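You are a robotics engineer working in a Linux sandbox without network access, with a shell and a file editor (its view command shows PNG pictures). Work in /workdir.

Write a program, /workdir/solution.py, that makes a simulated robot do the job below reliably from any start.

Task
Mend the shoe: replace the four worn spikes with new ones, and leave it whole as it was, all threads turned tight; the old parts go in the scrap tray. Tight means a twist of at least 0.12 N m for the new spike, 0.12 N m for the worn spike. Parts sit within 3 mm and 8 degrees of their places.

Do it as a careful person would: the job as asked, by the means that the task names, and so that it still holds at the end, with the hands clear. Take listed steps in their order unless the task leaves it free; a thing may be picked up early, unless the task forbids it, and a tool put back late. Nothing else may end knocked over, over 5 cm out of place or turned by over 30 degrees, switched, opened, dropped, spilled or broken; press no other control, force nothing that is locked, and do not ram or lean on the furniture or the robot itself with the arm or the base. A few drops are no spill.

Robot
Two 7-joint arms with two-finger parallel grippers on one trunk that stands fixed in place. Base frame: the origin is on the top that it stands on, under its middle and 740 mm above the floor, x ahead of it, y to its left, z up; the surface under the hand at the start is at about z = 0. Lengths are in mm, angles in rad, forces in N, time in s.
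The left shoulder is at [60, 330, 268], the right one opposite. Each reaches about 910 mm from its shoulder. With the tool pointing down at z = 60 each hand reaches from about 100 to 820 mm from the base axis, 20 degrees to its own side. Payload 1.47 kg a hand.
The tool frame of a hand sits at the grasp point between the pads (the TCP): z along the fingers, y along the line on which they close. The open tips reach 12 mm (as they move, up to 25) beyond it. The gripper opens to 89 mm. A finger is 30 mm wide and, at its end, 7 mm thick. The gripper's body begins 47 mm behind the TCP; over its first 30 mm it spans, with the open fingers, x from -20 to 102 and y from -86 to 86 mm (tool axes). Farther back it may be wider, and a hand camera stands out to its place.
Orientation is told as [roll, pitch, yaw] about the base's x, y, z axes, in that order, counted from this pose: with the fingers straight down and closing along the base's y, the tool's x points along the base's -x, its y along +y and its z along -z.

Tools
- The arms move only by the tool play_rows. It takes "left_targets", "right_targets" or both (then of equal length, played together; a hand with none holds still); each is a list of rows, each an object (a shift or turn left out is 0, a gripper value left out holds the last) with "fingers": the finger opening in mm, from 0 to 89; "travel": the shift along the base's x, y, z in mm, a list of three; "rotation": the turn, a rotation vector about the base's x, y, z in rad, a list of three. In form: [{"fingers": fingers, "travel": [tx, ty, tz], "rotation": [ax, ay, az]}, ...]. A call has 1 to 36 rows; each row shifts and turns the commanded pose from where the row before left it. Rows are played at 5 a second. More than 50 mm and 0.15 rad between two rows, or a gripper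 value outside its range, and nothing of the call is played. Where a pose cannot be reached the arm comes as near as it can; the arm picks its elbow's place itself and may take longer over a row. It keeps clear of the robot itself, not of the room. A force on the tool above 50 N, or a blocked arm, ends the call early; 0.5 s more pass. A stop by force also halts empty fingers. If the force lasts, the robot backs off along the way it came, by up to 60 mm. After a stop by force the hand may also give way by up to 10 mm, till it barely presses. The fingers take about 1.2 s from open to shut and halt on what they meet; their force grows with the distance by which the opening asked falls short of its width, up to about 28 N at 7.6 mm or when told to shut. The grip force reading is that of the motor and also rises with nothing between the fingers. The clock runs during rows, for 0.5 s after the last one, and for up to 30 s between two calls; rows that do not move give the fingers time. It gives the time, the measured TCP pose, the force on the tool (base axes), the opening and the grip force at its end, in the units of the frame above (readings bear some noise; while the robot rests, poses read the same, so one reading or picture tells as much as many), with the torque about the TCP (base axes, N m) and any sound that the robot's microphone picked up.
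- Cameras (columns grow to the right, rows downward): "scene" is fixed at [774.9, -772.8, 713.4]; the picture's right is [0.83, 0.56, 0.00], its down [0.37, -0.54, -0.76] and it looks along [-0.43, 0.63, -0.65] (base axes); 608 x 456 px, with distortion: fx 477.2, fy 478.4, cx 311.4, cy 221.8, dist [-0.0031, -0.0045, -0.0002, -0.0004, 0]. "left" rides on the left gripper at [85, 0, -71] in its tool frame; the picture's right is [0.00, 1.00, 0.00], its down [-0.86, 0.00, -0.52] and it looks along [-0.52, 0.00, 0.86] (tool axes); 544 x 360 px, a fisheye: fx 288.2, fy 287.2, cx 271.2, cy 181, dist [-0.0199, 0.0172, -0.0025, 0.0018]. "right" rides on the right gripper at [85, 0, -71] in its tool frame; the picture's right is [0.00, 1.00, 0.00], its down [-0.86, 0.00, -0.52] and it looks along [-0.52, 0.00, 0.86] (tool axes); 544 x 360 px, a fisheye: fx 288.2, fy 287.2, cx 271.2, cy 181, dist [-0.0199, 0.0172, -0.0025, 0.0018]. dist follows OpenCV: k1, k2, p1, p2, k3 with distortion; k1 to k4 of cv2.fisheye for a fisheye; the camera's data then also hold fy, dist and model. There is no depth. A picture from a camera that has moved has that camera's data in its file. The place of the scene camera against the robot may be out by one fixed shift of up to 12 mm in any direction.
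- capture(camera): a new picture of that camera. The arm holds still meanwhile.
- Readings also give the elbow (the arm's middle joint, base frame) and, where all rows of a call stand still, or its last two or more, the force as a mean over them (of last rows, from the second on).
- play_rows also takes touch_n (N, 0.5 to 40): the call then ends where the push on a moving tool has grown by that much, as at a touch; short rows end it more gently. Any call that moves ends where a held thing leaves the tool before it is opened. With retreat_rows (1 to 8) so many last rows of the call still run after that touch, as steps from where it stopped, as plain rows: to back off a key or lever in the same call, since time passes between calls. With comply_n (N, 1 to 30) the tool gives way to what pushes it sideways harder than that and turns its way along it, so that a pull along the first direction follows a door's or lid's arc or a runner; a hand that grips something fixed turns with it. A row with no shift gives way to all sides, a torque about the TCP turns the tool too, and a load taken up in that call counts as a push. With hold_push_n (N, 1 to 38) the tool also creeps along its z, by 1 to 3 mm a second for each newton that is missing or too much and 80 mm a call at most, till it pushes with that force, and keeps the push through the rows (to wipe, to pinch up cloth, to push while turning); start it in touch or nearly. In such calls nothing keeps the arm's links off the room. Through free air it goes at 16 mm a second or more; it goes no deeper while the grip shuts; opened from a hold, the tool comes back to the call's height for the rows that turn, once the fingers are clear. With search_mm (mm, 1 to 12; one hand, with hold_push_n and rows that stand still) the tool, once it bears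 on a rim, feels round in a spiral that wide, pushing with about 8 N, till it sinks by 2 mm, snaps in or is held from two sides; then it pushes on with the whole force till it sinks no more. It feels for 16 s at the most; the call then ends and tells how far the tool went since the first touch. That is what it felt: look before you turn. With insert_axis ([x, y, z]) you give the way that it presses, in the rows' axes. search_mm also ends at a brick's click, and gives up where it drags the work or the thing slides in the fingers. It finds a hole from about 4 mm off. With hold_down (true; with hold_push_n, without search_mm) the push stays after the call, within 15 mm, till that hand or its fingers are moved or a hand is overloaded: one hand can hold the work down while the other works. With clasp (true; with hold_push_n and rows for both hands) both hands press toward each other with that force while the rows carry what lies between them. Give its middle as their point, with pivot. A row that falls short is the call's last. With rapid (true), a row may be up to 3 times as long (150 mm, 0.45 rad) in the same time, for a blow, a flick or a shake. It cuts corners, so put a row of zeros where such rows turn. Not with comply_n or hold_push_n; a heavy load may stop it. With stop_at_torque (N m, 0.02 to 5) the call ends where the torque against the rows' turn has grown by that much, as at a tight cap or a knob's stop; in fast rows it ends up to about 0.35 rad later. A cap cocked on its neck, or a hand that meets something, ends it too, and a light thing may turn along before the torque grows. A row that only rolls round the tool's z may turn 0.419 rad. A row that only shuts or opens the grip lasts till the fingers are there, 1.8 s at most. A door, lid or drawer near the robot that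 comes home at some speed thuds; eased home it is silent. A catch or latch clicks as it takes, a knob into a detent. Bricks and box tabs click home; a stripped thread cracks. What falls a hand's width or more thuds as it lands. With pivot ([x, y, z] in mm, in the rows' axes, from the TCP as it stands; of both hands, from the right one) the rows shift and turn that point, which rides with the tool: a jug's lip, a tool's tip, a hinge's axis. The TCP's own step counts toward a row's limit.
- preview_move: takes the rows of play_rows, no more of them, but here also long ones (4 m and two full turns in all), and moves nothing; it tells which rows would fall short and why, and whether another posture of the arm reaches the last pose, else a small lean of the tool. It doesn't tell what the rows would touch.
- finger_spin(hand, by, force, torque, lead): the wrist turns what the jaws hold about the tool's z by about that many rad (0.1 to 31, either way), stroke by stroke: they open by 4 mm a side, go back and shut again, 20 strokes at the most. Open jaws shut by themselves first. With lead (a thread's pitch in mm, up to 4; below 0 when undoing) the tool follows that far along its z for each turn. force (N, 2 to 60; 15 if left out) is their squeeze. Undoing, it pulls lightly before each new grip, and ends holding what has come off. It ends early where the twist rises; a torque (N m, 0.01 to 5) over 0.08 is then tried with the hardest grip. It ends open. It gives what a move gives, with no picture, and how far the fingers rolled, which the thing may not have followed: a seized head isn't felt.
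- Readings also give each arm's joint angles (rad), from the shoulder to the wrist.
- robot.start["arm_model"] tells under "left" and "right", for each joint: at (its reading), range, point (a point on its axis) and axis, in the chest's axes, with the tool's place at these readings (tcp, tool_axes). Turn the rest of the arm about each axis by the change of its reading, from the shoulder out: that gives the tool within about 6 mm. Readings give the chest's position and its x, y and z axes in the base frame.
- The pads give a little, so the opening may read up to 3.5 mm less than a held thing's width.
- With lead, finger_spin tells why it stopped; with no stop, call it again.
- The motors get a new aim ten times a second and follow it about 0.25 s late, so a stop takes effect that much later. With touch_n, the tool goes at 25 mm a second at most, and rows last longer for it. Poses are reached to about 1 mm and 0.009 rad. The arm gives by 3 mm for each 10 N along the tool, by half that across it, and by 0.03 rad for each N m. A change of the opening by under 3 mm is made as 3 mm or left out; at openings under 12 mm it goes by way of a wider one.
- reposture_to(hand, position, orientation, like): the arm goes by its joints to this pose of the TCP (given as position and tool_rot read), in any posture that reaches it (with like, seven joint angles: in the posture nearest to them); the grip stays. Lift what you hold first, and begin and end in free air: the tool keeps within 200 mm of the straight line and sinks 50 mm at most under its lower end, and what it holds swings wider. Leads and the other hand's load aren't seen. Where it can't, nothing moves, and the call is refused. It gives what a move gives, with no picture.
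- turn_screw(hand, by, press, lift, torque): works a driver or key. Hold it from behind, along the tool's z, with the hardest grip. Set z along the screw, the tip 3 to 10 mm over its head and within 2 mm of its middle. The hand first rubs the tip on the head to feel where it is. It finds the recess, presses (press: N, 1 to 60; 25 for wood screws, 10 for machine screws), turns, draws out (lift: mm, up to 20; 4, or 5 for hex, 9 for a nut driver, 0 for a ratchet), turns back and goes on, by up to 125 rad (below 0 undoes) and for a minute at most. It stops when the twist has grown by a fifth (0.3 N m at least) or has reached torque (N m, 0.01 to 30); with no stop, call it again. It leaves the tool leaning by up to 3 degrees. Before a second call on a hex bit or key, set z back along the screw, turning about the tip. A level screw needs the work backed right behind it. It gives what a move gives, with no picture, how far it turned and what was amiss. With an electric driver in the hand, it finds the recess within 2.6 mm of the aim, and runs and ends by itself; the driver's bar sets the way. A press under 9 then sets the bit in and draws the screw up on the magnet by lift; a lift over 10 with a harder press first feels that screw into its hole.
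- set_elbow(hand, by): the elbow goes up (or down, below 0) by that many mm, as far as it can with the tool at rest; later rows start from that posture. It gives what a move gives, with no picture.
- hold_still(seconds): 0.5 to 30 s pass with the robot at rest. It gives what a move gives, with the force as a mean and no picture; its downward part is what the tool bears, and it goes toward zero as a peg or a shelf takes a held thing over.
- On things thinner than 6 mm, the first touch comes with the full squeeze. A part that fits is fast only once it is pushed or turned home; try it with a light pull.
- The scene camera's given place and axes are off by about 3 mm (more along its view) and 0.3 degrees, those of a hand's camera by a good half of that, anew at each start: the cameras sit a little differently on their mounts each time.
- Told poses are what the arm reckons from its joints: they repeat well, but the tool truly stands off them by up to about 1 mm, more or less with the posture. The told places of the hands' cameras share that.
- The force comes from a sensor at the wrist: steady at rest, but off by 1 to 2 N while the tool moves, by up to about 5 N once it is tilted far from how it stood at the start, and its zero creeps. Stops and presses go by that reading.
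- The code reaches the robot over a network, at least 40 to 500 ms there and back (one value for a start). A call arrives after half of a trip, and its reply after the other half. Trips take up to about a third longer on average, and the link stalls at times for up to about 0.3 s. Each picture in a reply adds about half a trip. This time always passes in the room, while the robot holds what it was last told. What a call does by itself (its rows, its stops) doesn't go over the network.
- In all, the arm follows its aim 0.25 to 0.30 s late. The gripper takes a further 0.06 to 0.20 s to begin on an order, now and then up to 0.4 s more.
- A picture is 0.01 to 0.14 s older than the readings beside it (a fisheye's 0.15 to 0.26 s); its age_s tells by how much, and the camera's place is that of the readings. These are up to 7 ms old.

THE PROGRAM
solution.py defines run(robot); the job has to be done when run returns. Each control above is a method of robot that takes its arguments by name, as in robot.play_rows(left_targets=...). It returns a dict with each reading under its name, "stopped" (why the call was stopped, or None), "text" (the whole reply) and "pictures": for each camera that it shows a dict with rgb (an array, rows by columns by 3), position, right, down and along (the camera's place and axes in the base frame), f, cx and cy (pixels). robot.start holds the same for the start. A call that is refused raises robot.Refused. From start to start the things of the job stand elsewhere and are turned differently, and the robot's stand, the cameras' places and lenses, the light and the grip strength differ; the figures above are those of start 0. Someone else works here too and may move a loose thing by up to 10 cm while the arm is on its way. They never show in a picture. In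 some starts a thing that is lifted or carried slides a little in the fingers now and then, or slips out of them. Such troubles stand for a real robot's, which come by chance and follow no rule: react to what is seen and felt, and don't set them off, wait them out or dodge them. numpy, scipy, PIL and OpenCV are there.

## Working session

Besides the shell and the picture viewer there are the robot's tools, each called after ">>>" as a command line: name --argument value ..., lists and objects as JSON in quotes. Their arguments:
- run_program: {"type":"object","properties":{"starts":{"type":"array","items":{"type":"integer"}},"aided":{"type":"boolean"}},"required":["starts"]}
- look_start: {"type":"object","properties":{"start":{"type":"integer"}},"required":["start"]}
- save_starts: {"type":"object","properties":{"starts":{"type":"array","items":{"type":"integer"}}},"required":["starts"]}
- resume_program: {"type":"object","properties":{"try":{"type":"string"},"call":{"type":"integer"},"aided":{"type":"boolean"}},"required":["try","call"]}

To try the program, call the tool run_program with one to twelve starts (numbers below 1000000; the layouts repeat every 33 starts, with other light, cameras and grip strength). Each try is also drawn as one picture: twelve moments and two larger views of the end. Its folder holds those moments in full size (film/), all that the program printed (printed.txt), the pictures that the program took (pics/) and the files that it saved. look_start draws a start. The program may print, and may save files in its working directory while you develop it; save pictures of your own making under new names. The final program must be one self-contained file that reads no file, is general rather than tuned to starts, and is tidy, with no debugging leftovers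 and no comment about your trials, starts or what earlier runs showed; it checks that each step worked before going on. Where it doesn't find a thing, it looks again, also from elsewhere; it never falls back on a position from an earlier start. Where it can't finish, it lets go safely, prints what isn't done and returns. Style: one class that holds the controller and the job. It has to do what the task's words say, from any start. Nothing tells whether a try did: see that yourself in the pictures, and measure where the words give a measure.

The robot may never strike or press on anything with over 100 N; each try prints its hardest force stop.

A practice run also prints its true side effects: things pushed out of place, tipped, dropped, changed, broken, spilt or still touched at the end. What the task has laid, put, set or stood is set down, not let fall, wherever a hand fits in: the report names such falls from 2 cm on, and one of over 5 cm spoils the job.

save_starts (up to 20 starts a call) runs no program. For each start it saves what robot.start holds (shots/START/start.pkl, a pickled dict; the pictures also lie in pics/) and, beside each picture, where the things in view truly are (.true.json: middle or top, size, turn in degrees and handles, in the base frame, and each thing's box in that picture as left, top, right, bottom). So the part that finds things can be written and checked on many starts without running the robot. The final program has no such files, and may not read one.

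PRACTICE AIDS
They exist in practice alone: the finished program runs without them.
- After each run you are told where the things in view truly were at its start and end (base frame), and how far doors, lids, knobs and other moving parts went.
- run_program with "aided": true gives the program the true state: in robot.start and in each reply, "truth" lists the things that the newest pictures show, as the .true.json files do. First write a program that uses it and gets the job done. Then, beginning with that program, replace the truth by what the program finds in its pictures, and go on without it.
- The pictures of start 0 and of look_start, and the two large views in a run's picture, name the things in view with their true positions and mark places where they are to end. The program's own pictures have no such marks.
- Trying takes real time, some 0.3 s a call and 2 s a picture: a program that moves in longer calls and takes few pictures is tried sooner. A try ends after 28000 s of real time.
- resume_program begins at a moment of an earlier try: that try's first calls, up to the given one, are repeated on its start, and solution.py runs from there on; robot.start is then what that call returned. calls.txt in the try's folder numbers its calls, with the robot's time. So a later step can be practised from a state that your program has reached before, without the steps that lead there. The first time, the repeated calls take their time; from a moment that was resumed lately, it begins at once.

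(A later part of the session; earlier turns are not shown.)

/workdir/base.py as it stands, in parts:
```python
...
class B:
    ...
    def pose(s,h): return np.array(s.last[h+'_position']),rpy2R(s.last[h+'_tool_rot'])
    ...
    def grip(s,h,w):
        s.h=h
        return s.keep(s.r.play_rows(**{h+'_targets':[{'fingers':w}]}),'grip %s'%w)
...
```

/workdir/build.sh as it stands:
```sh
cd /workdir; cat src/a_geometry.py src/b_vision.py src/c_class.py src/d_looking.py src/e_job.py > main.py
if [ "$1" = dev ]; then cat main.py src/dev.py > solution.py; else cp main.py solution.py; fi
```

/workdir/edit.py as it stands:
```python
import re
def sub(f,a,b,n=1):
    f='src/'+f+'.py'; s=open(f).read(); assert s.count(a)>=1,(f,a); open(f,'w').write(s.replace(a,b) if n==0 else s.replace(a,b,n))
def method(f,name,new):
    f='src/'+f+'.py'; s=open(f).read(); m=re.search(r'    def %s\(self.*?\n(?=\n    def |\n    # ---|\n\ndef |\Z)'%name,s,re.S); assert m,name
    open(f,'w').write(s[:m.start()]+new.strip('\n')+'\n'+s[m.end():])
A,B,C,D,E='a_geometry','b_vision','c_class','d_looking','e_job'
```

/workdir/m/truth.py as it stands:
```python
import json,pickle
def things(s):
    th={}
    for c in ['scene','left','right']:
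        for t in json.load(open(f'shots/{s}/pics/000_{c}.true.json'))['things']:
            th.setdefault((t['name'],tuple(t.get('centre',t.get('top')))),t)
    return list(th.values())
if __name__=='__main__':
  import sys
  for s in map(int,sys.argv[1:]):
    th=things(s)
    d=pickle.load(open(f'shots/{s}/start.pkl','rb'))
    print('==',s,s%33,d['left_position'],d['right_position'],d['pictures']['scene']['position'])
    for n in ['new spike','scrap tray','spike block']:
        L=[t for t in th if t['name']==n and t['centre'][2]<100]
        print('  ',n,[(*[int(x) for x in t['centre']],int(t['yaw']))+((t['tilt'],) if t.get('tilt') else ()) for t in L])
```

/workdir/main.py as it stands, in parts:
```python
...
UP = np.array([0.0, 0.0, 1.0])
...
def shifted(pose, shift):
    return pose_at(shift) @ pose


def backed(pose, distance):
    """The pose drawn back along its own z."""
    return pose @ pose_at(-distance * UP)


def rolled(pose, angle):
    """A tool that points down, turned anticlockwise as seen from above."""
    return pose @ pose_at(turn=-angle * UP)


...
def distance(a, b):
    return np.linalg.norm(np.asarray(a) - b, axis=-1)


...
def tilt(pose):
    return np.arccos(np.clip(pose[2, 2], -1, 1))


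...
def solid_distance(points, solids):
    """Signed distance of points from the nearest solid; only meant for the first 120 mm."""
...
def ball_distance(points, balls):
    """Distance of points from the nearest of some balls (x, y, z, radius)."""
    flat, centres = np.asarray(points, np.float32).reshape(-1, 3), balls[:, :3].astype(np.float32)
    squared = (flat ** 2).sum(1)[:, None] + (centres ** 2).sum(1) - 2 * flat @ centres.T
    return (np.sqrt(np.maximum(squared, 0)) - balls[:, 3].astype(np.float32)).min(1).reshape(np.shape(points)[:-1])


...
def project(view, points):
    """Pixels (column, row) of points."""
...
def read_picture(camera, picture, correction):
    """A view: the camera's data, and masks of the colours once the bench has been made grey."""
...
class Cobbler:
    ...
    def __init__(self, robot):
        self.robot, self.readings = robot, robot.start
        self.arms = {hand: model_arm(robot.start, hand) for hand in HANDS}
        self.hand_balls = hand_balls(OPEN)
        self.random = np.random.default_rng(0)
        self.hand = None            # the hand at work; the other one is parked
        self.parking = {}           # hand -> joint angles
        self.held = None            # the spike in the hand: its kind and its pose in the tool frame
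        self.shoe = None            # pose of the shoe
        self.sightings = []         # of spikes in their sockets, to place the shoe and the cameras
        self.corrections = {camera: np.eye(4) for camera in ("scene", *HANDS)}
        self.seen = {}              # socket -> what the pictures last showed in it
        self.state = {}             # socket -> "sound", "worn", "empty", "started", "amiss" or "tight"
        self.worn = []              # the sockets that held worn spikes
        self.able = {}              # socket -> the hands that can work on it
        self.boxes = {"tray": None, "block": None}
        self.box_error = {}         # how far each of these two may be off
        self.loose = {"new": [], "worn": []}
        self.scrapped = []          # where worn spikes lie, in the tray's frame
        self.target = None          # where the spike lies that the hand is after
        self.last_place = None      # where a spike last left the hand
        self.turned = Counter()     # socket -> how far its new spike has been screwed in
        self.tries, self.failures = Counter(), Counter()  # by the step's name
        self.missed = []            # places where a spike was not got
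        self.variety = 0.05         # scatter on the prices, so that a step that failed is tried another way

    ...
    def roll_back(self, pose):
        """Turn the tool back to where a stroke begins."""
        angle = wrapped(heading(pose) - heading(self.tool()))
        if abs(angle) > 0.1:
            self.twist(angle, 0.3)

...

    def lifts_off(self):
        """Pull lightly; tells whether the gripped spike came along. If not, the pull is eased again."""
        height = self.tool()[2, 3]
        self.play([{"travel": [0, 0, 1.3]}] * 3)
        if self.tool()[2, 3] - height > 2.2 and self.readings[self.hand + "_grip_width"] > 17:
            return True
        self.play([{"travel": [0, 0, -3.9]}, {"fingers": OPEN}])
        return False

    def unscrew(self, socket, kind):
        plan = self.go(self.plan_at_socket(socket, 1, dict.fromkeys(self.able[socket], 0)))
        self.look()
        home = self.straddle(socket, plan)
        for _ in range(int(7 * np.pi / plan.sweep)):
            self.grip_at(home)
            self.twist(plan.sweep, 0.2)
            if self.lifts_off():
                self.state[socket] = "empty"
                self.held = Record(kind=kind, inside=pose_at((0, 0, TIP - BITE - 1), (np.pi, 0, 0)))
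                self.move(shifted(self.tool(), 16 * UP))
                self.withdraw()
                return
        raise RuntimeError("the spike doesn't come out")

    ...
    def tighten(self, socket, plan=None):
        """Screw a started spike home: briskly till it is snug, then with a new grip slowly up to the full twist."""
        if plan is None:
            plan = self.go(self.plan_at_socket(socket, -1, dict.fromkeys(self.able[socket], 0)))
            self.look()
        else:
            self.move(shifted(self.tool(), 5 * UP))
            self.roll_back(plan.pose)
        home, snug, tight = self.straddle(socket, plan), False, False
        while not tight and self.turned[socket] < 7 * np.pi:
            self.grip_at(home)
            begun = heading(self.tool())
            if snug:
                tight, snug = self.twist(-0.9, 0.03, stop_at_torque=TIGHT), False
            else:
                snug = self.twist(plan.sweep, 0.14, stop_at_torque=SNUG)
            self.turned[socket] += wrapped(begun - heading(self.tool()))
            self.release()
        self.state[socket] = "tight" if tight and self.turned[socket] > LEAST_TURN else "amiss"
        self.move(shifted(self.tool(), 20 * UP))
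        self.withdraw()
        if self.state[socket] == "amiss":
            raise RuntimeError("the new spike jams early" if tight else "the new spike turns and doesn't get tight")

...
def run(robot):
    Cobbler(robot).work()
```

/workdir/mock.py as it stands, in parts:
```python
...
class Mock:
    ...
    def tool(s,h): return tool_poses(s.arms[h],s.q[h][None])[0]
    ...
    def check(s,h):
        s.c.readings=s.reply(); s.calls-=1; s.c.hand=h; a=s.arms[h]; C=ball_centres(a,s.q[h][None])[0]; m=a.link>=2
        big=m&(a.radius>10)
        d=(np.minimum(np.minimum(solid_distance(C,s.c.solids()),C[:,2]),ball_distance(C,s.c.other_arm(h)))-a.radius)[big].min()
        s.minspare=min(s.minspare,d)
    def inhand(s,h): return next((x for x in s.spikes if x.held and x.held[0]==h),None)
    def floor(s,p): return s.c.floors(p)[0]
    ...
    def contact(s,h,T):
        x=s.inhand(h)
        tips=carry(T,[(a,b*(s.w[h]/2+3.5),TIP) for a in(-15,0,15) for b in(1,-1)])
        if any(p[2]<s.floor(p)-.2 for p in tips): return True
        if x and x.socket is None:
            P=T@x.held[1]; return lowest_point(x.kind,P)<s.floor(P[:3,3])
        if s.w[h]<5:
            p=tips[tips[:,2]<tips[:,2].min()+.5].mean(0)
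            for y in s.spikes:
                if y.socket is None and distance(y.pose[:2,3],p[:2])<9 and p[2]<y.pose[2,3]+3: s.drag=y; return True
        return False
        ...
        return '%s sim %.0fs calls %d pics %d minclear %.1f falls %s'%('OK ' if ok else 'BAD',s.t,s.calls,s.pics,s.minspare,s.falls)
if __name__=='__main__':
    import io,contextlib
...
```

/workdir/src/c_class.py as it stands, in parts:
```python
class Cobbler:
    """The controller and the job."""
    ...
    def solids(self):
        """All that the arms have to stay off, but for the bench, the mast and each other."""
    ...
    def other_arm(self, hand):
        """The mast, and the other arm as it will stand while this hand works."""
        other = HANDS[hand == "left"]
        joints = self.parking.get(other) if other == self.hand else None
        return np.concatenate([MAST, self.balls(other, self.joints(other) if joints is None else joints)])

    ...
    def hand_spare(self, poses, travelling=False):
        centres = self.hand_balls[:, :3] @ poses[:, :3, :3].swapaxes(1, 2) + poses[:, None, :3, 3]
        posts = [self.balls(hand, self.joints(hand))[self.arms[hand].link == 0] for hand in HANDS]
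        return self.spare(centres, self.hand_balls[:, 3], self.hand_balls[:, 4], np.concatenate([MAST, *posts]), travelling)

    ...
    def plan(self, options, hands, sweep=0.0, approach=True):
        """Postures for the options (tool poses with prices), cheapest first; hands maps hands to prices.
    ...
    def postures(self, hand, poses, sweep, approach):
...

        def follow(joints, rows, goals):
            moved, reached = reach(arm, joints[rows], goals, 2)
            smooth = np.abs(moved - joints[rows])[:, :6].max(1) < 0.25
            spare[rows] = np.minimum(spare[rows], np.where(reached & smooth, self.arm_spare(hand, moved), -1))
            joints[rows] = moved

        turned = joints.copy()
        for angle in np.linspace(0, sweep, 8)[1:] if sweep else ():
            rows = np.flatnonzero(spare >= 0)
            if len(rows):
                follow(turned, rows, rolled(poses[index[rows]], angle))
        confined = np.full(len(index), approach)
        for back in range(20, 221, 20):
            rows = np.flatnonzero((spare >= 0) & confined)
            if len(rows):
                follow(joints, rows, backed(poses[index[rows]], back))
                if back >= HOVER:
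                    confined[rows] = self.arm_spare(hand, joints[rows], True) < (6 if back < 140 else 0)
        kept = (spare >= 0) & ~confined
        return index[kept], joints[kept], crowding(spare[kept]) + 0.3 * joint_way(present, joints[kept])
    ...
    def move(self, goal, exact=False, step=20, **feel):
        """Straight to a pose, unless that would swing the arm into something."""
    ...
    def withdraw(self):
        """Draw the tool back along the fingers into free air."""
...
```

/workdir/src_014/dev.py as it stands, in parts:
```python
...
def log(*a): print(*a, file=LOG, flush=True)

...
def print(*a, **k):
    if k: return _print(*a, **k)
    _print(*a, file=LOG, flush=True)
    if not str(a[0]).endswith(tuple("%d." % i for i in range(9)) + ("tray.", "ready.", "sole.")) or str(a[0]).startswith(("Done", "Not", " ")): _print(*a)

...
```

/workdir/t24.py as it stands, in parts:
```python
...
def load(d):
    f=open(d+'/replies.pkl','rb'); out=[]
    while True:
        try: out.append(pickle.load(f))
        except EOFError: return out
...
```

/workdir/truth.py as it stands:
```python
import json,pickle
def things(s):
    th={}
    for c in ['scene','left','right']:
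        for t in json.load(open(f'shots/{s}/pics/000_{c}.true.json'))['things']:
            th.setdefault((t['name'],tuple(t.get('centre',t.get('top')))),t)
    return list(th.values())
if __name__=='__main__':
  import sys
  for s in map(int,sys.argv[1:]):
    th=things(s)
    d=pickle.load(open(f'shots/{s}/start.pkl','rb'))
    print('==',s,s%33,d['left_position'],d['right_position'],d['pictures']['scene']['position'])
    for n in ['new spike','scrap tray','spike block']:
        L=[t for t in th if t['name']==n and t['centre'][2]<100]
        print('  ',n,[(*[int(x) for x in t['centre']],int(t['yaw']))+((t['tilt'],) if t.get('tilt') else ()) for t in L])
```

```bash
cd /workdir; python - <<'EOF'
s=open('mock.py').read()
s=s.replace("        s.minspare=min(s.minspare,d)\n","""        if d<min(s.minspare,4):
            import inspect; k=(np.minimum(np.minimum(solid_distance(C,s.c.solids()),C[:,2]),ball_distance(C,s.c.other_arm(h)))-a.radius)[big].argmin()
            print('    [close] %.1f'%d,h,[f.function for f in inspect.stack(0)[2:7]],'L',a.link[big][k],'r',a.radius[big][k],C[big][k].round(),s.q[h])
        s.minspare=min(s.minspare,d)
""")
open('mock.py','w').write(s)
EOF
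export OMP_NUM_THREADS=1; cat > t27.py <<'EOF'
from mock import *
old=Cobbler.pick_up
def pu(c,kind,spike,grip):
    x=min(m.spikes,key=lambda x:distance(x.pose[:3,3],spike[:3,3]))
    print('   pick est',spike[:3,3],np.degrees(tilt(spike)).round(),'true',x.pose[:3,3],np.degrees(tilt(x.pose)).round(),'tool z',grip[:3,2],'spare',c.hand_spare(grip[None]))
    old(c,kind,spike,grip)
Cobbler.pick_up=pu
m=Mock(20,0,0,20); run(m)
EOF
(timeout 550 python t27.py > o1.txt 2>&1 &) ; timeout 550 python mock.py 25; grep -E "^ " o1.txt
```

```text
25 OK  sim 710s calls 369 pics 35 minclear -1.2 falls [] cpu 87s
         [close] 2.9 right ['play', 'move', 'unscrew', 'attempt', 'work'] L 7 r 17.0 [126. 292. 243.] [ 0.66  0.83  1.09  1.37 -0.74  1.37  0.45]
         [close] -1.2 right ['play', 'withdraw', 'unscrew', 'attempt', 'work'] L 7 r 17.0 [126. 292. 261.] [ 0.67  0.82  1.1   1.34 -0.72  1.41  0.44]
   pick est [373.86 223.08   7.02] 0.0 true [374. 223.   7.] 0.0 tool z [-0.41  0.41 -0.82] spare [5.98]
  That failed: a finger met something beside the spike.
   pick est [301.06 134.01   7.01] 0.0 true [301. 134.   7.] 0.0 tool z [-0.29  0.5  -0.82] spare [17.49]
   pick est [393.21  14.05   7.05] 1.0 true [393.21  14.     7.  ] 0.0 tool z [ 0.  0. -1.] spare [27.29]
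   pick est [230.01  61.96   7.06] 1.0 true [230.  62.   7.] 0.0 tool z [ 0.  0. -1.] spare [15.5]
   pick est [-38.07 165.03   7.69] 179.0 true [-38.  165.    7.5] 180.0 tool z [ 0.77 -0.   -0.64] spare [17.88]
   pick est [269.31 -60.2   12.33] 89.0 true [269.3  -60.25  12.32] 90.0 tool z [ 0.47  0.   -0.88] spare [18.81]
   pick est [269.5  -60.24   7.05] 1.0 true [269.46 -60.26   7.  ] 0.0 tool z [ 0.  0. -1.] spare [27.29]
   pick est [373.98 223.01   7.04] 1.0 true [374. 223.   7.] 0.0 tool z [-0.41  0.41 -0.82] spare [6.11]
  That failed: a finger met something beside the spike.
   pick est [412.89 184.08   7.05] 1.0 true [412.89 184.11   7.  ] 0.0 tool z [-0.09  0.15 -0.98] spare [15.26]
```

```bash
cd /workdir; cat > ed4.py <<'EOF'
from edit import *
sub(C,'''        for angle in np.linspace(0, sweep, 8)[1:] if sweep else ():
            rows = np.flatnonzero(spare >= 0)
            if len(rows):
                follow(turned, rows, rolled(poses[index[rows]], angle))
''','''        angles = np.linspace(0, sweep, 8)[1:] if sweep else np.empty(0)
        for back, angle in [*product([0], angles), *product([15], angles[::-1])]:
            rows = np.flatnonzero(spare >= 0)
            if len(rows):
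                follow(turned, rows, backed(rolled(poses[index[rows]], angle), back))
''')
sub(E,'''                self.move(shifted(self.tool(), 16 * UP))
                self.withdraw()
                return
''','''                return self.leave_socket(plan)
''')
sub(E,'''        self.move(shifted(self.tool(), 20 * UP))
        self.withdraw()
        if self.state''','''        self.leave_socket(plan)
        if self.state''')
sub(E,'''    def lifts_off(self):''','''    def leave_socket(self, plan):
        """Lift the tool clear, and draw it back turned as it came."""
        self.move(shifted(self.tool(), 12 * UP))
        self.roll_back(plan.pose)
        self.withdraw()

    def lifts_off(self):''')
s=open('mock.py').read()
s=s.replace("if any(p[2]<s.floor(p)-.2 for p in tips): return True","if solid_distance(tips,s.c.solids()).min()<-.2 or tips[:,2].min()<-.2: return True")
open('mock.py','w').write(s)
EOF
python ed4.py; sed -i 's/s.c.solids()).min()<-.2/np.concatenate([placed([*SHOE,*FOOT_PLATE],s.shoe),s.c.box_solid("block"),s.c.box_solid("tray",TRAY_FLOOR)])).min()<-.2/' mock.py; sh build.sh dev; export OMP_NUM_THREADS=1; (timeout 550 python mock.py 20 > o1.txt 2>&1 &) ; timeout 550 python mock.py 25; cat o1.txt
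```

```text
25 OK  sim 707s calls 366 pics 38 minclear 8.3 falls [] cpu 59s
20 OK  sim 764s calls 403 pics 50 minclear 12.0 falls [] cpu 56s
```

>>> run_program --starts '[25,13,22,26,7]' --aided true

```text
start 25: the program ran to its end; ended at 804 s after 413 calls; force stops 0; side effects: none; picture: runs/015_start25/film.png
truly, at the start (base frame, mm): new spike middle [97.0, 168.0, 7.0], turned 55.0 degrees; new spike middle [218.0, -225.0, 7.0], turned 9.0 degrees; new spike middle [217.0, 230.0, 141.0], turned -90.0 degrees; new spike middle [162.0, 178.0, 141.0], turned -90.0 degrees; new spike middle [305.0, -68.0, 7.0], turned -146.0 degrees; new spike middle [167.0, 78.0, 141.0], turned -90.0 degrees; new spike middle [218.0, 78.0, 141.0], turned -90.0 degrees; new spike middle [116.0, -193.0, 7.0], turned 5.0 degrees; worn spike middle [186.0, 276.0, 140.0], turned -90.0 degrees; worn spike middle [158.0, 230.0, 140.0], turned -90.0 degrees; worn spike middle [218.0, 178.0, 140.0], turned -90.0 degrees; worn spike middle [193.0, 28.0, 140.0], turned -90.0 degrees; scrap top [213.0, 368.0, 4.0], turned 100.0 degrees; scrap tray middle [213.0, 368.0, 15.0], turned 100.0 degrees
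truly, at the end (base frame, mm): new spike middle [193.0, 28.0, 141.0], turned -70.0 degrees; new spike middle [186.0, 276.0, 141.0], turned -150.0 degrees; new spike middle [217.0, 230.0, 141.0], turned -90.0 degrees; new spike middle [162.0, 178.0, 141.0], turned -90.0 degrees; new spike middle [218.0, 178.0, 141.0], turned -152.0 degrees; new spike middle [167.0, 78.0, 141.0], turned -90.0 degrees; new spike middle [218.0, 78.0, 141.0], turned -90.0 degrees; new spike middle [158.0, 230.0, 141.0], turned -101.0 degrees; worn spike middle [188.0, 405.0, 10.0], turned 121.0 degrees; worn spike middle [235.0, 335.0, 10.0], turned -61.0 degrees; worn spike middle [221.0, 363.0, 10.0], turned -119.0 degrees; worn spike middle [183.0, 371.0, 11.0], turned -178.0 degrees; scrap top [214.0, 371.0, 4.0], turned 100.0 degrees
  That failed: something is in the way of the spike.
  That failed: something is in the way of the spike.
  That failed: something is in the way of the spike.
  That failed: something is in the way of the spike.
Done: 4 spikes replaced and tight, the worn ones are in the tray.
sim time 803.9 calls 413 cpu 65

start 13: the program ran to its end; ended at 746 s after 447 calls; force stops 0; side effects: none; picture: runs/015_start13/film.png
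truly, at the start (base frame, mm): new spike middle [144.0, 78.0, 7.0], turned -168.0 degrees; new spike middle [262.0, -73.0, 7.0], turned 4.0 degrees; new spike middle [267.0, 380.0, 141.0], turned -90.0 degrees; new spike middle [212.0, 328.0, 141.0], turned -90.0 degrees; new spike middle [123.0, 0.0, 7.0], turned -100.0 degrees; new spike middle [217.0, 228.0, 141.0], turned -90.0 degrees; new spike middle [268.0, 228.0, 141.0], turned -90.0 degrees; new spike middle [302.0, 161.0, 7.0], turned -84.0 degrees; worn spike middle [236.0, 426.0, 140.0], turned -90.0 degrees; worn spike middle [208.0, 380.0, 140.0], turned -90.0 degrees; worn spike middle [268.0, 328.0, 140.0], turned -90.0 degrees; worn spike middle [243.0, 178.0, 140.0], turned -90.0 degrees; scrap top [224.0, 520.0, 4.0], turned -88.0 degrees; spike block middle [314.0, 85.0, 8.0], turned -88.0 degrees; scrap tray middle [224.0, 520.0, 15.0], turned -88.0 degrees
truly, at the end (base frame, mm): new spike middle [243.0, 178.0, 141.0], turned -162.0 degrees; new spike middle [208.0, 380.0, 141.0], turned 114.0 degrees; new spike middle [267.0, 380.0, 141.0], turned -90.0 degrees; new spike middle [212.0, 328.0, 141.0], turned -90.0 degrees; new spike middle [268.0, 328.0, 141.0], turned -112.0 degrees; new spike middle [217.0, 228.0, 141.0], turned -90.0 degrees; new spike middle [268.0, 228.0, 141.0], turned -90.0 degrees; new spike middle [304.0, 163.0, 8.0], turned -85.0 degrees; worn spike middle [206.0, 575.0, 10.0], turned 14.0 degrees; worn spike middle [244.0, 501.0, 10.0], turned -109.0 degrees; worn spike middle [256.0, 557.0, 10.0], turned 135.0 degrees; worn spike middle [217.0, 534.0, 10.0], turned -136.0 degrees; scrap top [225.0, 521.0, 4.0], turned -88.0 degrees; duct tape middle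 [640.0, -250.0, 24.0], turned -90.0 degrees
  That failed: the spike isn't where it was seen.
  That failed: the spike isn't where it was seen.
  That failed: the spike isn't where it was seen.
  That failed: the spike isn't where it was seen.
  That failed: the spike isn't where it was seen.
  That failed: the spike isn't where it was seen.
  That failed: the spike isn't where it was seen.
  That failed: the spike isn't where it was seen.
  That failed: the spike isn't where it was seen.
  That failed: the spike isn't where it was seen.
Not done: socket 8 is empty.
sim time 746.0 calls 447 cpu 56

start 22: the program ran to its end; ended at 1073 s after 563 calls; force stops 0; side effects: none; picture: runs/015_start22/film.png
truly, at the start (base frame, mm): new spike middle [118.0, -51.0, 7.0], turned 88.0 degrees; new spike middle [89.0, -163.0, 7.0], turned -53.0 degrees; new spike middle [217.0, 130.0, 141.0], turned -90.0 degrees; new spike middle [162.0, 78.0, 141.0], turned -90.0 degrees; new spike middle [69.0, 122.0, 7.0], turned 14.0 degrees; new spike middle [167.0, -22.0, 141.0], turned -90.0 degrees; new spike middle [218.0, -22.0, 141.0], turned -90.0 degrees; new spike middle [272.0, -314.0, 11.0], turned -50.0 degrees; worn spike middle [186.0, 176.0, 140.0], turned -90.0 degrees; worn spike middle [158.0, 130.0, 140.0], turned -90.0 degrees; worn spike middle [218.0, 78.0, 140.0], turned -90.0 degrees; worn spike middle [193.0, -72.0, 140.0], turned -90.0 degrees; scrap top [218.0, 247.0, 4.0], turned 38.0 degrees; scrap tray middle [218.0, 247.0, 15.0], turned 38.0 degrees
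truly, at the end (base frame, mm): new spike middle [116.0, -53.0, 8.0], turned 92.0 degrees; new spike middle [218.0, 78.0, 141.0], turned 56.0 degrees; new spike middle [217.0, 130.0, 141.0], turned -90.0 degrees; new spike middle [162.0, 78.0, 141.0], turned -90.0 degrees; new spike middle [193.0, -72.0, 141.0], turned -8.0 degrees; new spike middle [167.0, -22.0, 141.0], turned -90.0 degrees; new spike middle [218.0, -22.0, 141.0], turned -90.0 degrees; new spike middle [158.0, 130.0, 141.0], turned -90.0 degrees; worn spike middle [248.0, 269.0, 10.0], turned 0.0 degrees; worn spike middle [207.0, 238.0, 11.0], turned 46.0 degrees; worn spike middle [271.0, 239.0, 10.0], turned 165.0 degrees; worn spike middle [221.0, 269.0, 11.0], turned -132.0 degrees; scrap top [218.0, 247.0, 4.0], turned 38.0 degrees; spike block middle [277.0, -242.0, 8.0], turned -73.0 degrees
  That failed: no hand can get there.
  That failed: the spike isn't where it was seen.
  That failed: the spike isn't where it was seen.
  That failed: the spike isn't where it was seen.
  That failed: the spike isn't where it was seen.
  That failed: the spike isn't where it was seen.
  That failed: the spike isn't where it was seen.
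  That failed: the spike isn't where it was seen.
  That failed: the spike isn't where it was seen.
  That failed: there is no free way for the arm.
  While backing off: the arm fell short.
  While backing off: the arm fell short.
  That failed: there is no free way for the arm.
  While backing off: the arm fell short.
  While backing off: the arm fell short.
Not done: socket 8 is empty; no new spike is seen in socket 1; no new spike is seen in socket 5; no new spike is seen in socket 6.
sim time 1072.7 calls 563 cpu 121

start 26: the program ran to its end; ended at 1168 s after 591 calls; force stops 0; side effects: none; picture: runs/015_start26/film.png
truly, at the start (base frame, mm): new spike middle [73.0, -184.0, 7.0], turned 81.0 degrees; new spike middle [296.0, -250.0, 7.0], turned 30.0 degrees; new spike middle [217.0, 30.0, 141.0], turned -90.0 degrees; new spike middle [162.0, -22.0, 141.0], turned -90.0 degrees; new spike middle [275.0, -361.0, 7.0], turned 172.0 degrees; new spike middle [167.0, -122.0, 141.0], turned -90.0 degrees; new spike middle [218.0, -122.0, 141.0], turned -90.0 degrees; new spike middle [148.0, -209.0, 7.0], turned 98.0 degrees; worn spike middle [186.0, 76.0, 140.0], turned -90.0 degrees; worn spike middle [158.0, 30.0, 140.0], turned -90.0 degrees; worn spike middle [218.0, -22.0, 140.0], turned -90.0 degrees; worn spike middle [193.0, -172.0, 140.0], turned -90.0 degrees; scrap top [188.0, 165.0, 4.0], turned -132.0 degrees; spike block middle [190.0, -305.0, 8.0], turned -90.0 degrees
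truly, at the end (base frame, mm): new spike middle [193.0, -172.0, 141.0], turned 165.0 degrees; new spike middle [218.0, -22.0, 141.0], turned 96.0 degrees; new spike middle [217.0, 30.0, 141.0], turned -90.0 degrees; new spike middle [162.0, -22.0, 141.0], turned -90.0 degrees; new spike middle [158.0, 30.0, 141.0], turned -130.0 degrees; new spike middle [167.0, -122.0, 141.0], turned -90.0 degrees; new spike middle [218.0, -122.0, 141.0], turned -90.0 degrees; new spike middle [151.0, -212.0, 8.0], turned 90.0 degrees; worn spike middle [238.0, 171.0, 10.0], turned 75.0 degrees; worn spike middle [162.0, 138.0, 10.0], turned 76.0 degrees; worn spike middle [152.0, 180.0, 10.0], turned 79.0 degrees; worn spike middle [199.0, 179.0, 10.0], turned -180.0 degrees; scrap top [188.0, 165.0, 4.0], turned -131.0 degrees
  That failed: the spike isn't where it was seen.
  That failed: the spike isn't where it was seen.
  That failed: the spike isn't where it was seen.
  That failed: the arm fell short.
  That failed: there is no free way for the arm.
  That failed: the arm fell short.
  That failed: no hand can get there.
  That failed: the arm fell short.
  That failed: there is no free way for the arm.
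  That failed: no hand can get there.
  That failed: the spike isn't where it was seen.
  That failed: there is no free way for the arm.
  That failed: the spike isn't where it was seen.
  That failed: the spike isn't where it was seen.
Not done: socket 8 is empty.
sim time 1168.0 calls 591 cpu 165

start 7: the program ran to its end; ended at 760 s after 420 calls; force stops 1, the hardest at 50 N; side effects: none; picture: runs/015_start7/film.png
truly, at the start (base frame, mm): new spike middle [400.0, -218.0, 7.0], turned -167.0 degrees; new spike middle [221.0, -63.0, 11.0], turned -108.0 degrees; new spike middle [292.0, -316.0, 141.0], turned 135.0 degrees; new spike middle [294.0, -240.0, 141.0], turned 135.0 degrees; new spike middle [310.0, -170.0, 7.0], turned 99.0 degrees; new spike middle [220.0, -173.0, 141.0], turned 135.0 degrees; new spike middle [184.0, -209.0, 141.0], turned 135.0 degrees; new spike middle [74.0, -180.0, 7.0], turned 33.0 degrees; worn spike middle [347.0, -327.0, 140.0], turned 135.0 degrees; worn spike middle [334.0, -274.0, 140.0], turned 135.0 degrees; worn spike middle [255.0, -280.0, 140.0], turned 135.0 degrees; worn spike middle [166.0, -156.0, 140.0], turned 135.0 degrees; scrap top [374.0, -408.0, 4.0], turned -142.0 degrees; scrap tray middle [374.0, -408.0, 15.0], turned -142.0 degrees; spike block middle [146.0, -38.0, 8.0], turned 130.0 degrees
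truly, at the end (base frame, mm): new spike middle [166.0, -156.0, 141.0], turned -71.0 degrees; new spike middle [347.0, -327.0, 141.0], turned -171.0 degrees; new spike middle [292.0, -316.0, 141.0], turned 135.0 degrees; new spike middle [294.0, -240.0, 141.0], turned 135.0 degrees; new spike middle [255.0, -280.0, 141.0], turned 123.0 degrees; new spike middle [220.0, -173.0, 141.0], turned 135.0 degrees; new spike middle [184.0, -209.0, 141.0], turned 135.0 degrees; new spike middle [334.0, -274.0, 141.0], turned 30.0 degrees; worn spike middle [413.0, -398.0, 10.0], turned -43.0 degrees; worn spike middle [387.0, -360.0, 11.0], turned -109.0 degrees; worn spike middle [333.0, -414.0, 10.0], turned -60.0 degrees; worn spike middle [384.0, -420.0, 10.0], turned 45.0 degrees; scrap top [374.0, -406.0, 4.0], turned -141.0 degrees; duct tape middle [-417.0, -134.0, 24.0], turned 135.0 degrees
  That failed: the spike isn't where it was seen.
Done: 4 spikes replaced and tight, the worn ones are in the tray.
sim time 759.8 calls 420 cpu 55
```

```bash
cd /workdir; cat > lg.sh <<'EOF'
# lg.sh run from to : compact log
sed -n "$2,$3p" runs/$1/log.txt | grep -v -E "^(Fetching|Starting|Laying|Unscrewing|Getting|Tight)" | sed -E 's/shoe .* new \[/new [/; s/ worn \[\] scr [0-9]//; s/go>travel>swing/sw/; s/look>capture capture/LOOK/; s/; the commanded pose.*//; s/\.0([],])/\1/g; s/ Tz [-0-9.]+//; s/stopped in row ([0-9]+) .... ?t? hand.: /STOP \1 /; s/the force on the tool changed by as much as was asked/touch/; s/ r \[[^]]*\]//' | cut -c1-${4:-210}
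EOF
grep -n -E "drag_out|That failed" runs/015_start13/log.txt | cut -c1-60 | head -40; n=$(grep -n drag_out runs/015_start13/log.txt | head -1 | cut -d: -f1); sh lg.sh 015_start13 $((n-14)) $((n+34))
```

```text
72:53 fetch>drag_out l 1x{'fingers': 0}  t 112.8 p [333.8, 1
73:54 fetch>drag_out>move l 2x{'travel': [-8.8, 5.33, -14.42
74:55 fetch>drag_out>feel_toward l 20x{'travel': [-0.72, 0.3
75:56 fetch>drag_out>feel_toward l 7x{'travel': [-0.72, 0.35
76:57 fetch>drag_out l 1x{'travel': [0.0, 0.0, -1.5]}  t 119
77:58 fetch>drag_out>move l 19x{'travel': [2.67, 1.11, 0.0]}
78:59 fetch>drag_out>move l 1x{'travel': [9.94, -5.76, 16.37
79:60 fetch>drag_out>withdraw l 1x{'travel': [9.94, -5.74, 1
80:61 fetch>drag_out>release l 1x{'fingers': 36.0}  t 127.5 
86:  That failed: the spike isn't where it was seen.
385:  That failed: the spike isn't where it was seen.
404:308 fetch>drag_out l 1x{'fingers': 0}  t 527.0 p [336.5,
405:309 fetch>drag_out>move l 2x{'travel': [-8.9, 4.9, -14.4
406:310 fetch>drag_out>move l 1x{'travel': [1.3, 0.1, 0.56],
407:311 fetch>drag_out>feel_toward l 21x{'travel': [-0.74, 0
408:312 fetch>drag_out>feel_toward l 8x{'travel': [-0.75, 0.
409:313 fetch>drag_out l 1x{'travel': [0.0, 0.0, -1.5]}  t 5
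410:314 fetch>drag_out>move l 19x{'travel': [2.67, 1.11, 0.0
411:315 fetch>drag_out>move l 1x{'travel': [9.9, -5.79, 16.3
412:316 fetch>drag_out>withdraw l 1x{'travel': [9.88, -5.77,
413:317 fetch>drag_out>release l 1x{'fingers': 36.0}  t 542.
419:  That failed: the spike isn't where it was seen.
437:328 fetch>drag_out l 1x{'fingers': 0}  t 560.3 p [340.4,
438:329 fetch>drag_out>move l 2x{'travel': [-9.79, 2.57, -14
439:330 fetch>drag_out>feel_toward l 20x{'travel': [-0.81, 0
440:331 fetch>drag_out>feel_toward l 7x{'travel': [-0.79, 0.
441:332 fetch>drag_out l 1x{'travel': [0.0, 0.0, -1.5]}  t 5
442:333 fetch>drag_out>move l 19x{'travel': [2.67, 1.11, 0.0
443:334 fetch>drag_out>move l 2x{'travel': [5.55, -1.48, 8.1
444:335 fetch>drag_out>withdraw l 1x{'travel': [11.09, -2.95
445:336 fetch>drag_out>release l 1x{'fingers': 36.0}  t 574.
451:  That failed: the spike isn't where it was seen.
465:345 fetch>drag_out l 1x{'fingers': 0}  t 587.4 p [342.0,
466:346 fetch>drag_out>move l 2x{'travel': [-9.95, 0.06, -14
467:347 fetch>drag_out>feel_toward l 20x{'travel': [-0.84, -
468:348 fetch>drag_out>feel_toward l 6x{'travel': [-0.91, 0.
469:349 fetch>drag_out l 1x{'travel': [0.0, 0.0, -1.5]}  t 5
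470:350 fetch>drag_out>move l 19x{'travel': [2.67, 1.11, 0.0
471:351 fetch>drag_out>move l 2x{'travel': [5.74, 0.02, 8.19
472:352 fetch>drag_out>withdraw l 2x{'travel': [5.74, 0.02, 
44 scrap>put_down>release l 1x{'fingers': 36.0}  t 98.2 p [216.2, 533.7, 34.5] F [0.2, -0.3, 0] w 36.0  
45 scrap>put_down>move l 1x{'travel': [0.03, 0.05, 20]}  t 99.0 p [215.7, 532.9, 54.8] F [0.2, 0, -0.2] w 36.0  
46 scrap>put_down>withdraw l 2x{'travel': [0, 0, 10]}  t 100.0 p [216, 533, 74.5] F [0.2, -0.1, -0.4] w 36.0  
47 scrap>LOOK left
   new [[144, 77, 7], [302, 161, 7], [263, -74, 7], [124, -1, 7]]
== fetching a new spike for socket 1
48 travel><genexpr>>swing l   t 102.4 p [38, 699.6, 156.3] F [0.6, -1.1, 0.4] w 36.0 q [-0.119, -0.927, -1.119, 2.628, -1.363, 1.438, 0.066] 
49 travel><genexpr>>swing l   t 104.5 p [347.1, 513.2, 121.9] F [0.3, -0.3, 0] w 36.0 q [0.944, -0.81, -1.302, 2.482, -0.944, 1.325, -1.07] 
50 travel><genexpr>>swing l   t 106.6 p [358.2, 160.1, 120.8] F [0.4, -0.9, 0.1] w 36.0 q [2.049, -0.78, -1.501, 2.325, -0.578, 1.285, -2.166] 
51 look_at>LOOK left
   new [[263, -73, 7], [302, 161, 7], [144, 77, 7], [124, -1, 7]]
   locate 1 [302.   161.35   7.09] tilt 2 misfit 0.052 floor 0.0 truth [302, 161, 7] tilt 0 err [-0.    0.35  0.09]
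52 travel><genexpr>>swing l   t 111.4 p [334.3, 143.4, 87.9] F [0.5, -1, 0.1] w 36.0 q [2.581, -0.679, -1.897, 2.131, -0.471, 1.466, 0.508] 
53 fetch>drag_out l 1x{'fingers': 0}  t 112.8 p [333.8, 142.5, 88] F [0.8, -1.2, 0.2] w 0.0  
54 fetch>drag_out>move l 2x{'travel': [-8.8, 5.33, -14.42]}  t 113.8 p [316.1, 153.8, 59.1] F [0.7, -1.5, 0.3] w 0.0  
55 fetch>drag_out>feel_toward l 20x{'travel': [-0.72, 0.38, -1.19]} {'touch_n': 3.0} t 117.6 p [306.8, 159, 42.7] F [0.7, -1.3, 1] w 0.0  ["STOP 16 touch
56 fetch>drag_out>feel_toward l 7x{'travel': [-0.72, 0.35, -1.04]} {'touch_n': 3.0} t 118.7 p [306.8, 158.8, 42.7] F [0.7, -1.5, 0.9] w 0.0  ["STOP 2 touch
57 fetch>drag_out l 1x{'travel': [0, 0, -1.5]}  t 119.5 p [307, 158.5, 42.6] F [0.9, -1.5, 3.1] w 0.0  
58 fetch>drag_out>move l 19x{'travel': [2.67, 1.11, 0]} {'touch_n': 15} t 124.0 p [358.1, 179.9, 41] F [0.6, -1.4, 0.3] w 0.0  
59 fetch>drag_out>move l 1x{'travel': [9.94, -5.76, 16.37]}  t 124.8 p [368.1, 174.3, 57.7] F [0.5, -1.5, 0.2] w 0.0  
60 fetch>drag_out>withdraw l 1x{'travel': [9.94, -5.74, 16.38]}  t 125.6 p [377.4, 168.7, 74.5] F [0.5, -1.3, 0.2] w 0.0  
61 fetch>drag_out>release l 1x{'fingers': 36.0}  t 127.5 p [377.4, 168.7, 74.3] F [0.6, -1.2, 0.4] w 36.0  
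== fetching a new spike for socket 1
62 travel><genexpr>>swing l   t 128.7 p [413.3, 182.7, 118.9] F [0.5, -0.7, 0.1] w 36.0 q [2.421, -0.674, -1.967, 1.957, -0.318, 1.482, 0.663] 
63 look_at>LOOK left
   new [[301, 164, 7], [144, 77, 7]]
  That failed: the spike isn't where it was seen.
64 back_off>release l 1x{'fingers': 36.0}  t 130.1 p [413.3, 182.4, 119.1] F [0.4, -1, 0.2] w 36.0  
65 back_off>LOOK scene
   new [[144, 76, 7], [305, 157, 7]]
66 back_off>LOOK left
   new [[301, 164, 7], [144, 76, 7]]
== FAILED
== fetching a new spike for socket 1
67 travel><genexpr>>swing l   t 134.5 p [228, 56.9, 198.9] F [-0.2, 0.7, -0.3] w 36.0 q [2.087, -0.899, -0.717, 2.724, -1.021, 1.288, 2.66] 
68 travel><genexpr>>swing l   t 135.6 p [132.7, 67.9, 133.3] F [0.4, -0.2, 0] w 36.0 q [2.32, -1.005, -1.004, 2.779, -0.855, 1.225, 2.515] 
69 look_at>LOOK left
   new [[263, -74, 7], [144, 77, 7], [123, -1, 7], [301, 164, 7]]
   locate 1 [144.71  77.82   7.21] tilt 4 misfit 0.047 floor 0.0 truth [144, 78, 7] tilt 0 err [ 0.71 -0.18  0.21]
70 travel><genexpr>>swing l   t 138.0 p [144.8, 77.9, 90] F [0, -0.5, 0.1] w 36.0 q [2.347, -1.08, -1.199, 2.834, -1.073, 1.213, 1.778] 
71 fetch>move l 1x{'travel': [-0.09, -0.08, -0.29]}  t 138.9 p [145, 77.9, 90] F [0.1, -0.2, -0.1] w 36.0  
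72 fetch>LOOK left
   new [[144, 78, 7], [123, -1, 7], [263, -74, 7], [301, 164, 7]]
   locate 2 [144.92  77.48   7.13] tilt 2 misfit 0.046 floor 0.0 truth [144, 78, 7] tilt 0 err [ 0.92 -0.52  0.13]
73 fetch>pick_up>move l 3x{'travel': [-0.03, -0.14, -13.46]}  t 140.7 p [144.6, 77.8, 49] F [0.3, -0.2, 0] w 36.0  
74 fetch>pick_up>feel_toward l 13x{'travel': [0.02, -0.02, -1.49]} {'touch_n': 5} t 143.9 p [144.9, 77.4, 29.2] F [0, -0.1, 0.1] w 36.0  
```

```bash
cd /workdir; cat > t28.py <<'EOF'
import sys,pickle
from main import *
def load(d):
    f=open(d+'/replies.pkl','rb'); out=[]
    while True:
        try: out.append(pickle.load(f))
        except EOFError: return out
if __name__=='__main__':
    R=load('runs/'+sys.argv[1]); P=np.array(eval(sys.argv[2]),float); ims=[]; H=int(sys.argv[3])
    for k in map(int,sys.argv[4:]):
        (cam,p),=R[k][2]['pictures'].items(); v=read_picture(cam,p,np.eye(4)); u,w=project(v,P).astype(int)
        a=cv2.copyMakeBorder(p['rgb'][...,::-1],300,300,300,300,0)[w+300-H:w+300+H,u+300-H:u+300+H]; a=cv2.resize(a,(400,400),interpolation=cv2.INTER_CUBIC); a=np.clip(a*1.3,0,255).astype(np.uint8)
        cv2.putText(a,str(k),(4,16),0,.6,(0,255,255),1); ims.append(a)
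        T=R[k][2].get('truth') or []; T=T['things'] if isinstance(T,dict) else T
        print(k,[(t['centre'],t['yaw'],t['tilt']) for t in T if 'spike' in t['name'] and distance(t['centre'],P)<70])
    while len(ims)%3: ims.append(0*ims[0])
    cv2.imwrite('v/a.png',np.vstack([np.hstack(ims[i:i+3]) for i in range(0,len(ims),3)]))
EOF
python t28.py 015_start13 "(302,161,7)" 60 51 63 318; grep -h -E "drag_out" runs/015_start7/log.txt | sed -E 's/; the commanded.*//; s/ r \[[^]]*\]//' | cut -c1-200; grep -n -i -B3 -A3 "50 N\|above\|overload" runs/015_start7/log.txt | cut -c1-330 | head -20
```

```text
51 [([302.0, 161.0, 7.0], -84.0, 0)]
63 [([305.0, 163.0, 8.0], -82.0, 26)]
225 fetch>drag_out r 1x{'fingers': 0}  t 410.2 p [208.1, -39.2, 95.7] F [0.4, 0.3, 0.3] Tz -0.02 w 0.0  
226 fetch>drag_out>move r 2x{'travel': [4.05, -7.41, -15.45]}  t 411.3 p [216.4, -54.0, 64.5] F [0.2, 0.4, 0.5] Tz -0.01 w 0.0  
227 fetch>drag_out>feel_toward r 20x{'travel': [0.33, -0.59, -1.26]} {'touch_n': 3.0} t 414.5 p [219.8, -60.1, 51.8] F [0.2, 0.4, 1.0] Tz 0.0 w 0.0  ["stopped in row 12 (right hand): the force on the 
228 fetch>drag_out>feel_toward r 10x{'travel': [0.32, -0.57, -1.26]} {'touch_n': 3.0} t 415.7 p [219.7, -60.2, 51.8] F [0.1, 0.8, 1.1] Tz -0.03 w 0.0  ["stopped in row 3 (right hand): the force on the
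229 fetch>drag_out r 1x{'travel': [0.0, 0.0, -1.5]}  t 416.6 p [219.7, -59.7, 51.6] F [-0.5, 0.6, 4.2] Tz -0.01 w 0.0  
230 fetch>drag_out>move r 19x{'travel': [2.89, 0.0, 0.0]} {'touch_n': 15} t 421.1 p [275.5, -60.7, 50.2] F [0.3, 0.3, 0.3] Tz -0.02 w 0.0  
231 fetch>drag_out>move r 2x{'travel': [-2.35, 4.04, 8.84]}  t 422.4 p [270.6, -52.2, 67.9] F [0.3, 0.4, 0.0] Tz -0.03 w 0.0  
232 fetch>drag_out>withdraw r 2x{'travel': [-2.35, 4.04, 8.84]}  t 423.5 p [265.2, -44.4, 85.1] F [0.6, 0.2, 0.4] Tz -0.03 w 0.0  
233 fetch>drag_out>release r 1x{'fingers': 36.0}  t 425.0 p [265.3, -44.4, 85.1] F [0.4, 0.1, 0.5] Tz -0.02 w 36.1  
513-   inside [ 0.21  0.   21.73] axis [ 0.16 -0.04 -0.99] truth [347.0, -327.0, 160.0] tilt 16 err [-0.23  0.2  -0.13]
514-382 insert>start_thread>move r 1x{'travel': [-0.29, 0.79, -5.97]}  t 686.4 p [346.3, -326.3, 175.6] r [-0.002, 0.0, -2.093] F [0.0, 0.1, 0.3] Tz 0.01 w 25.5  
515-383 insert>start_thread>feel_toward r 11x{'travel': [0.01, 0.01, -1.45]} {'touch_n': 3.0} t 688.6 p [347.0, -326.3, 168.1] r [-0.002, 0.0, -2.093] F [-0.1, 0.1, 0.6] Tz 0.0 w 25.5  ["stopped in row 7 (right hand): the force on the tool changed by as much as was asked; the commanded pose now lies on the row's line, as far alo
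516:384 insert>start_thread r 2x{} {'hold_push_n': 8, 'search_mm': 5} t 694.8 p [346.4, -326.6, 165.9] r [0.0, 0.003, -2.096] F [3.3, -1.4, -0.2] Tz 0.01 w 24.8  ['the right tool went since the first touch: [-1.7, -0.4, -2.5]', 'stops so far: 1, the hardest at 50 N', 'stopped in row 2 (right hand): the force on the tool passed i
517:385 insert>start_thread r 1x{'travel': [0.0, 0.0, -1.5]}  t 695.7 p [346.4, -326.5, 165.9] r [0.0, 0.003, -2.094] F [4.0, 0.6, 1.1] Tz 0.01 w 24.8  ['stops so far: 1, the hardest at 50 N']
518:386 insert>start_thread>twist r 15x{'rotation': [0.0, 0.0, -0.14], 'travel': [0.0, 0.0, -0.07]} {'pivot': [-0.0, -0.0, -0.0]} t 699.4 p [346.5, -326.9, 164.6] r [-0.005, 0.004, 2.098] F [-0.3, -2.0, 5.0] Tz 0.04 w 24.8  ['stops so far: 1, the hardest at 50 N']
519:387 insert>start_thread r 1x{'travel': [0.0, 0.0, 1.0]}  t 700.3 p [346.6, -326.9, 164.6] r [-0.004, 0.004, 2.098] F [1.4, -2.4, 2.7] Tz 0.02 w 24.8  ['stops so far: 1, the hardest at 50 N']
520:388 insert>start_thread>lifts_off r 3x{'travel': [0.0, 0.0, 1.3]}  t 701.6 p [346.5, -327.0, 164.7] r [-0.004, 0.004, 2.098] F [6.8, -2.4, -6.7] Tz 0.04 w 24.8  ['stops so far: 1, the hardest at 50 N']
521:389 insert>start_thread>lifts_off r 2x{'travel': [0.0, 0.0, -3.9]}  t 703.2 p [345.2, -326.1, 163.8] r [0.005, 0.005, 2.098] F [0.1, 0.2, 0.3] Tz 0.02 w 35.6  ['stops so far: 1, the hardest at 50 N']
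522:390 insert>tighten>move r 1x{'travel': [0.0, 0.0, 5.0]}  t 704.1 p [345.9, -326.8, 169.6] r [0.005, 0.007, 2.098] F [0.0, 0.2, 0.1] Tz 0.01 w 35.6  ['stops so far: 1, the hardest at 50 N']
523:391 tighten>roll_back>twist r 7x{'rotation': [0.0, 0.0, 0.3], 'travel': [0.0, 0.0, 0.14]}  t 706.3 p [345.7, -326.7, 169.4] r [0.004, 0.0, -2.098] F [-0.1, 0.3, 0.1] Tz 0.02 w 35.6  ['stops so far: 1, the hardest at 50 N']
524:392 tighten>straddle>move r 1x{'travel': [0.51, -0.46, 6.6]}  t 707.2 p [346.0, -326.8, 176.5] r [-0.003, 0.003, -2.096] F [0.2, 0.3, -0.1] Tz 0.0 w 35.6  ['stops so far: 1, the hardest at 50 N']
525:393 tighten>straddle>feel_toward r 14x{'travel': [0.01, -0.03, -1.39]} {'touch_n': 3.0} t 710.2 p [346.0, -326.9, 162.6] r [-0.005, 0.002, -2.096] F [-0.3, 0.7, 1.0] Tz 0.01 w 35.6  ['stops so far: 1, the hardest at 50 N', "stopped in row 12 (right hand): the force on the tool changed by as much as was asked; the commanded p
526:394 tighten>grip_at>move r 1x{'travel': [0.21, -0.26, 3.5], 'rotation': [-0.0, -0.0, 0.0]}  t 711.1 p [346.0, -326.9, 165.6] r [0.003, 0.0, -2.087] F [-0.1, 0.2, 0.0] Tz 0.01 w 35.6  ['stops so far: 1, the hardest at 50 N']
527:395 tighten>grip_at>shut r 1x{'fingers': 0}  t 712.6 p [346.1, -326.9, 165.6] r [0.003, 0.0, -2.087] F [-0.3, 0.6, 0.1] Tz 0.0 w 24.8  ['stops so far: 1, the hardest at 50 N']
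528:396 insert>tighten>twist r 15x{'rotation': [0.0, 0.0, -0.14], 'travel': [0.0, 0.0, -0.07]} {'stop_at_torque': 0.1} t 716.8 p [346.7, -326.7, 164.7] r [0.012, -0.005, 2.096] F [1.0, 1.1, 0.1] Tz 0.03 w 24.8  ['stops so far: 1, the hardest at 50 N']
529:397 insert>tighten>release r 1x{'fingers': 36.0}  t 718.0 p [345.8, -327.4, 164.6] r [0.003, -0.007, 2.096] F [0.1, 0.4, -0.1] Tz 0.02 w 35.6  ['stops so far: 1, the hardest at 50 N']
530:398 grip_at>roll_back>twist r 7x{'rotation': [0.0, 0.0, 0.3], 'travel': [0.0, 0.0, 0.14]}  t 720.3 p [346.0, -327.5, 165.1] r [0.003, -0.002, -2.091] F [0.2, 0.4, 0.2] Tz 0.02 w 35.6  ['stops so far: 1, the hardest at 50 N']
531:399 tighten>grip_at>move r 1x{'travel': [0.21, 0.34, 1.0]}  t 721.3 p [347.0, -326.5, 166.7] r [0.005, -0.002, -2.093] F [-0.2, 0.2, 0.1] Tz 0.01 w 35.6  ['stops so far: 1, the hardest at 50 N']
532:400 tighten>grip_at>move r 1x{'travel': [-0.79, -0.66, -0.6], 'rotation': [0.0, 0.0, -0.0]}  t 722.2 p [345.9, -327.8, 165.1] r [-0.003, 0.0, -2.093] F [-0.1, 0.1, 0.2] Tz 0.02 w 35.6  ['stops so far: 1, the hardest at 50 N']Traceback (most recent call last):
  File "/workdir/t28.py", line 11, in <module>
    (cam,p),=R[k][2]['pictures'].items(); v=read_picture(cam,p,np.eye(4)); u,w=project(v,P).astype(int)
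    ^^^^^^^^
ValueError: not enough values to unpack (expected 1, got 0)
```

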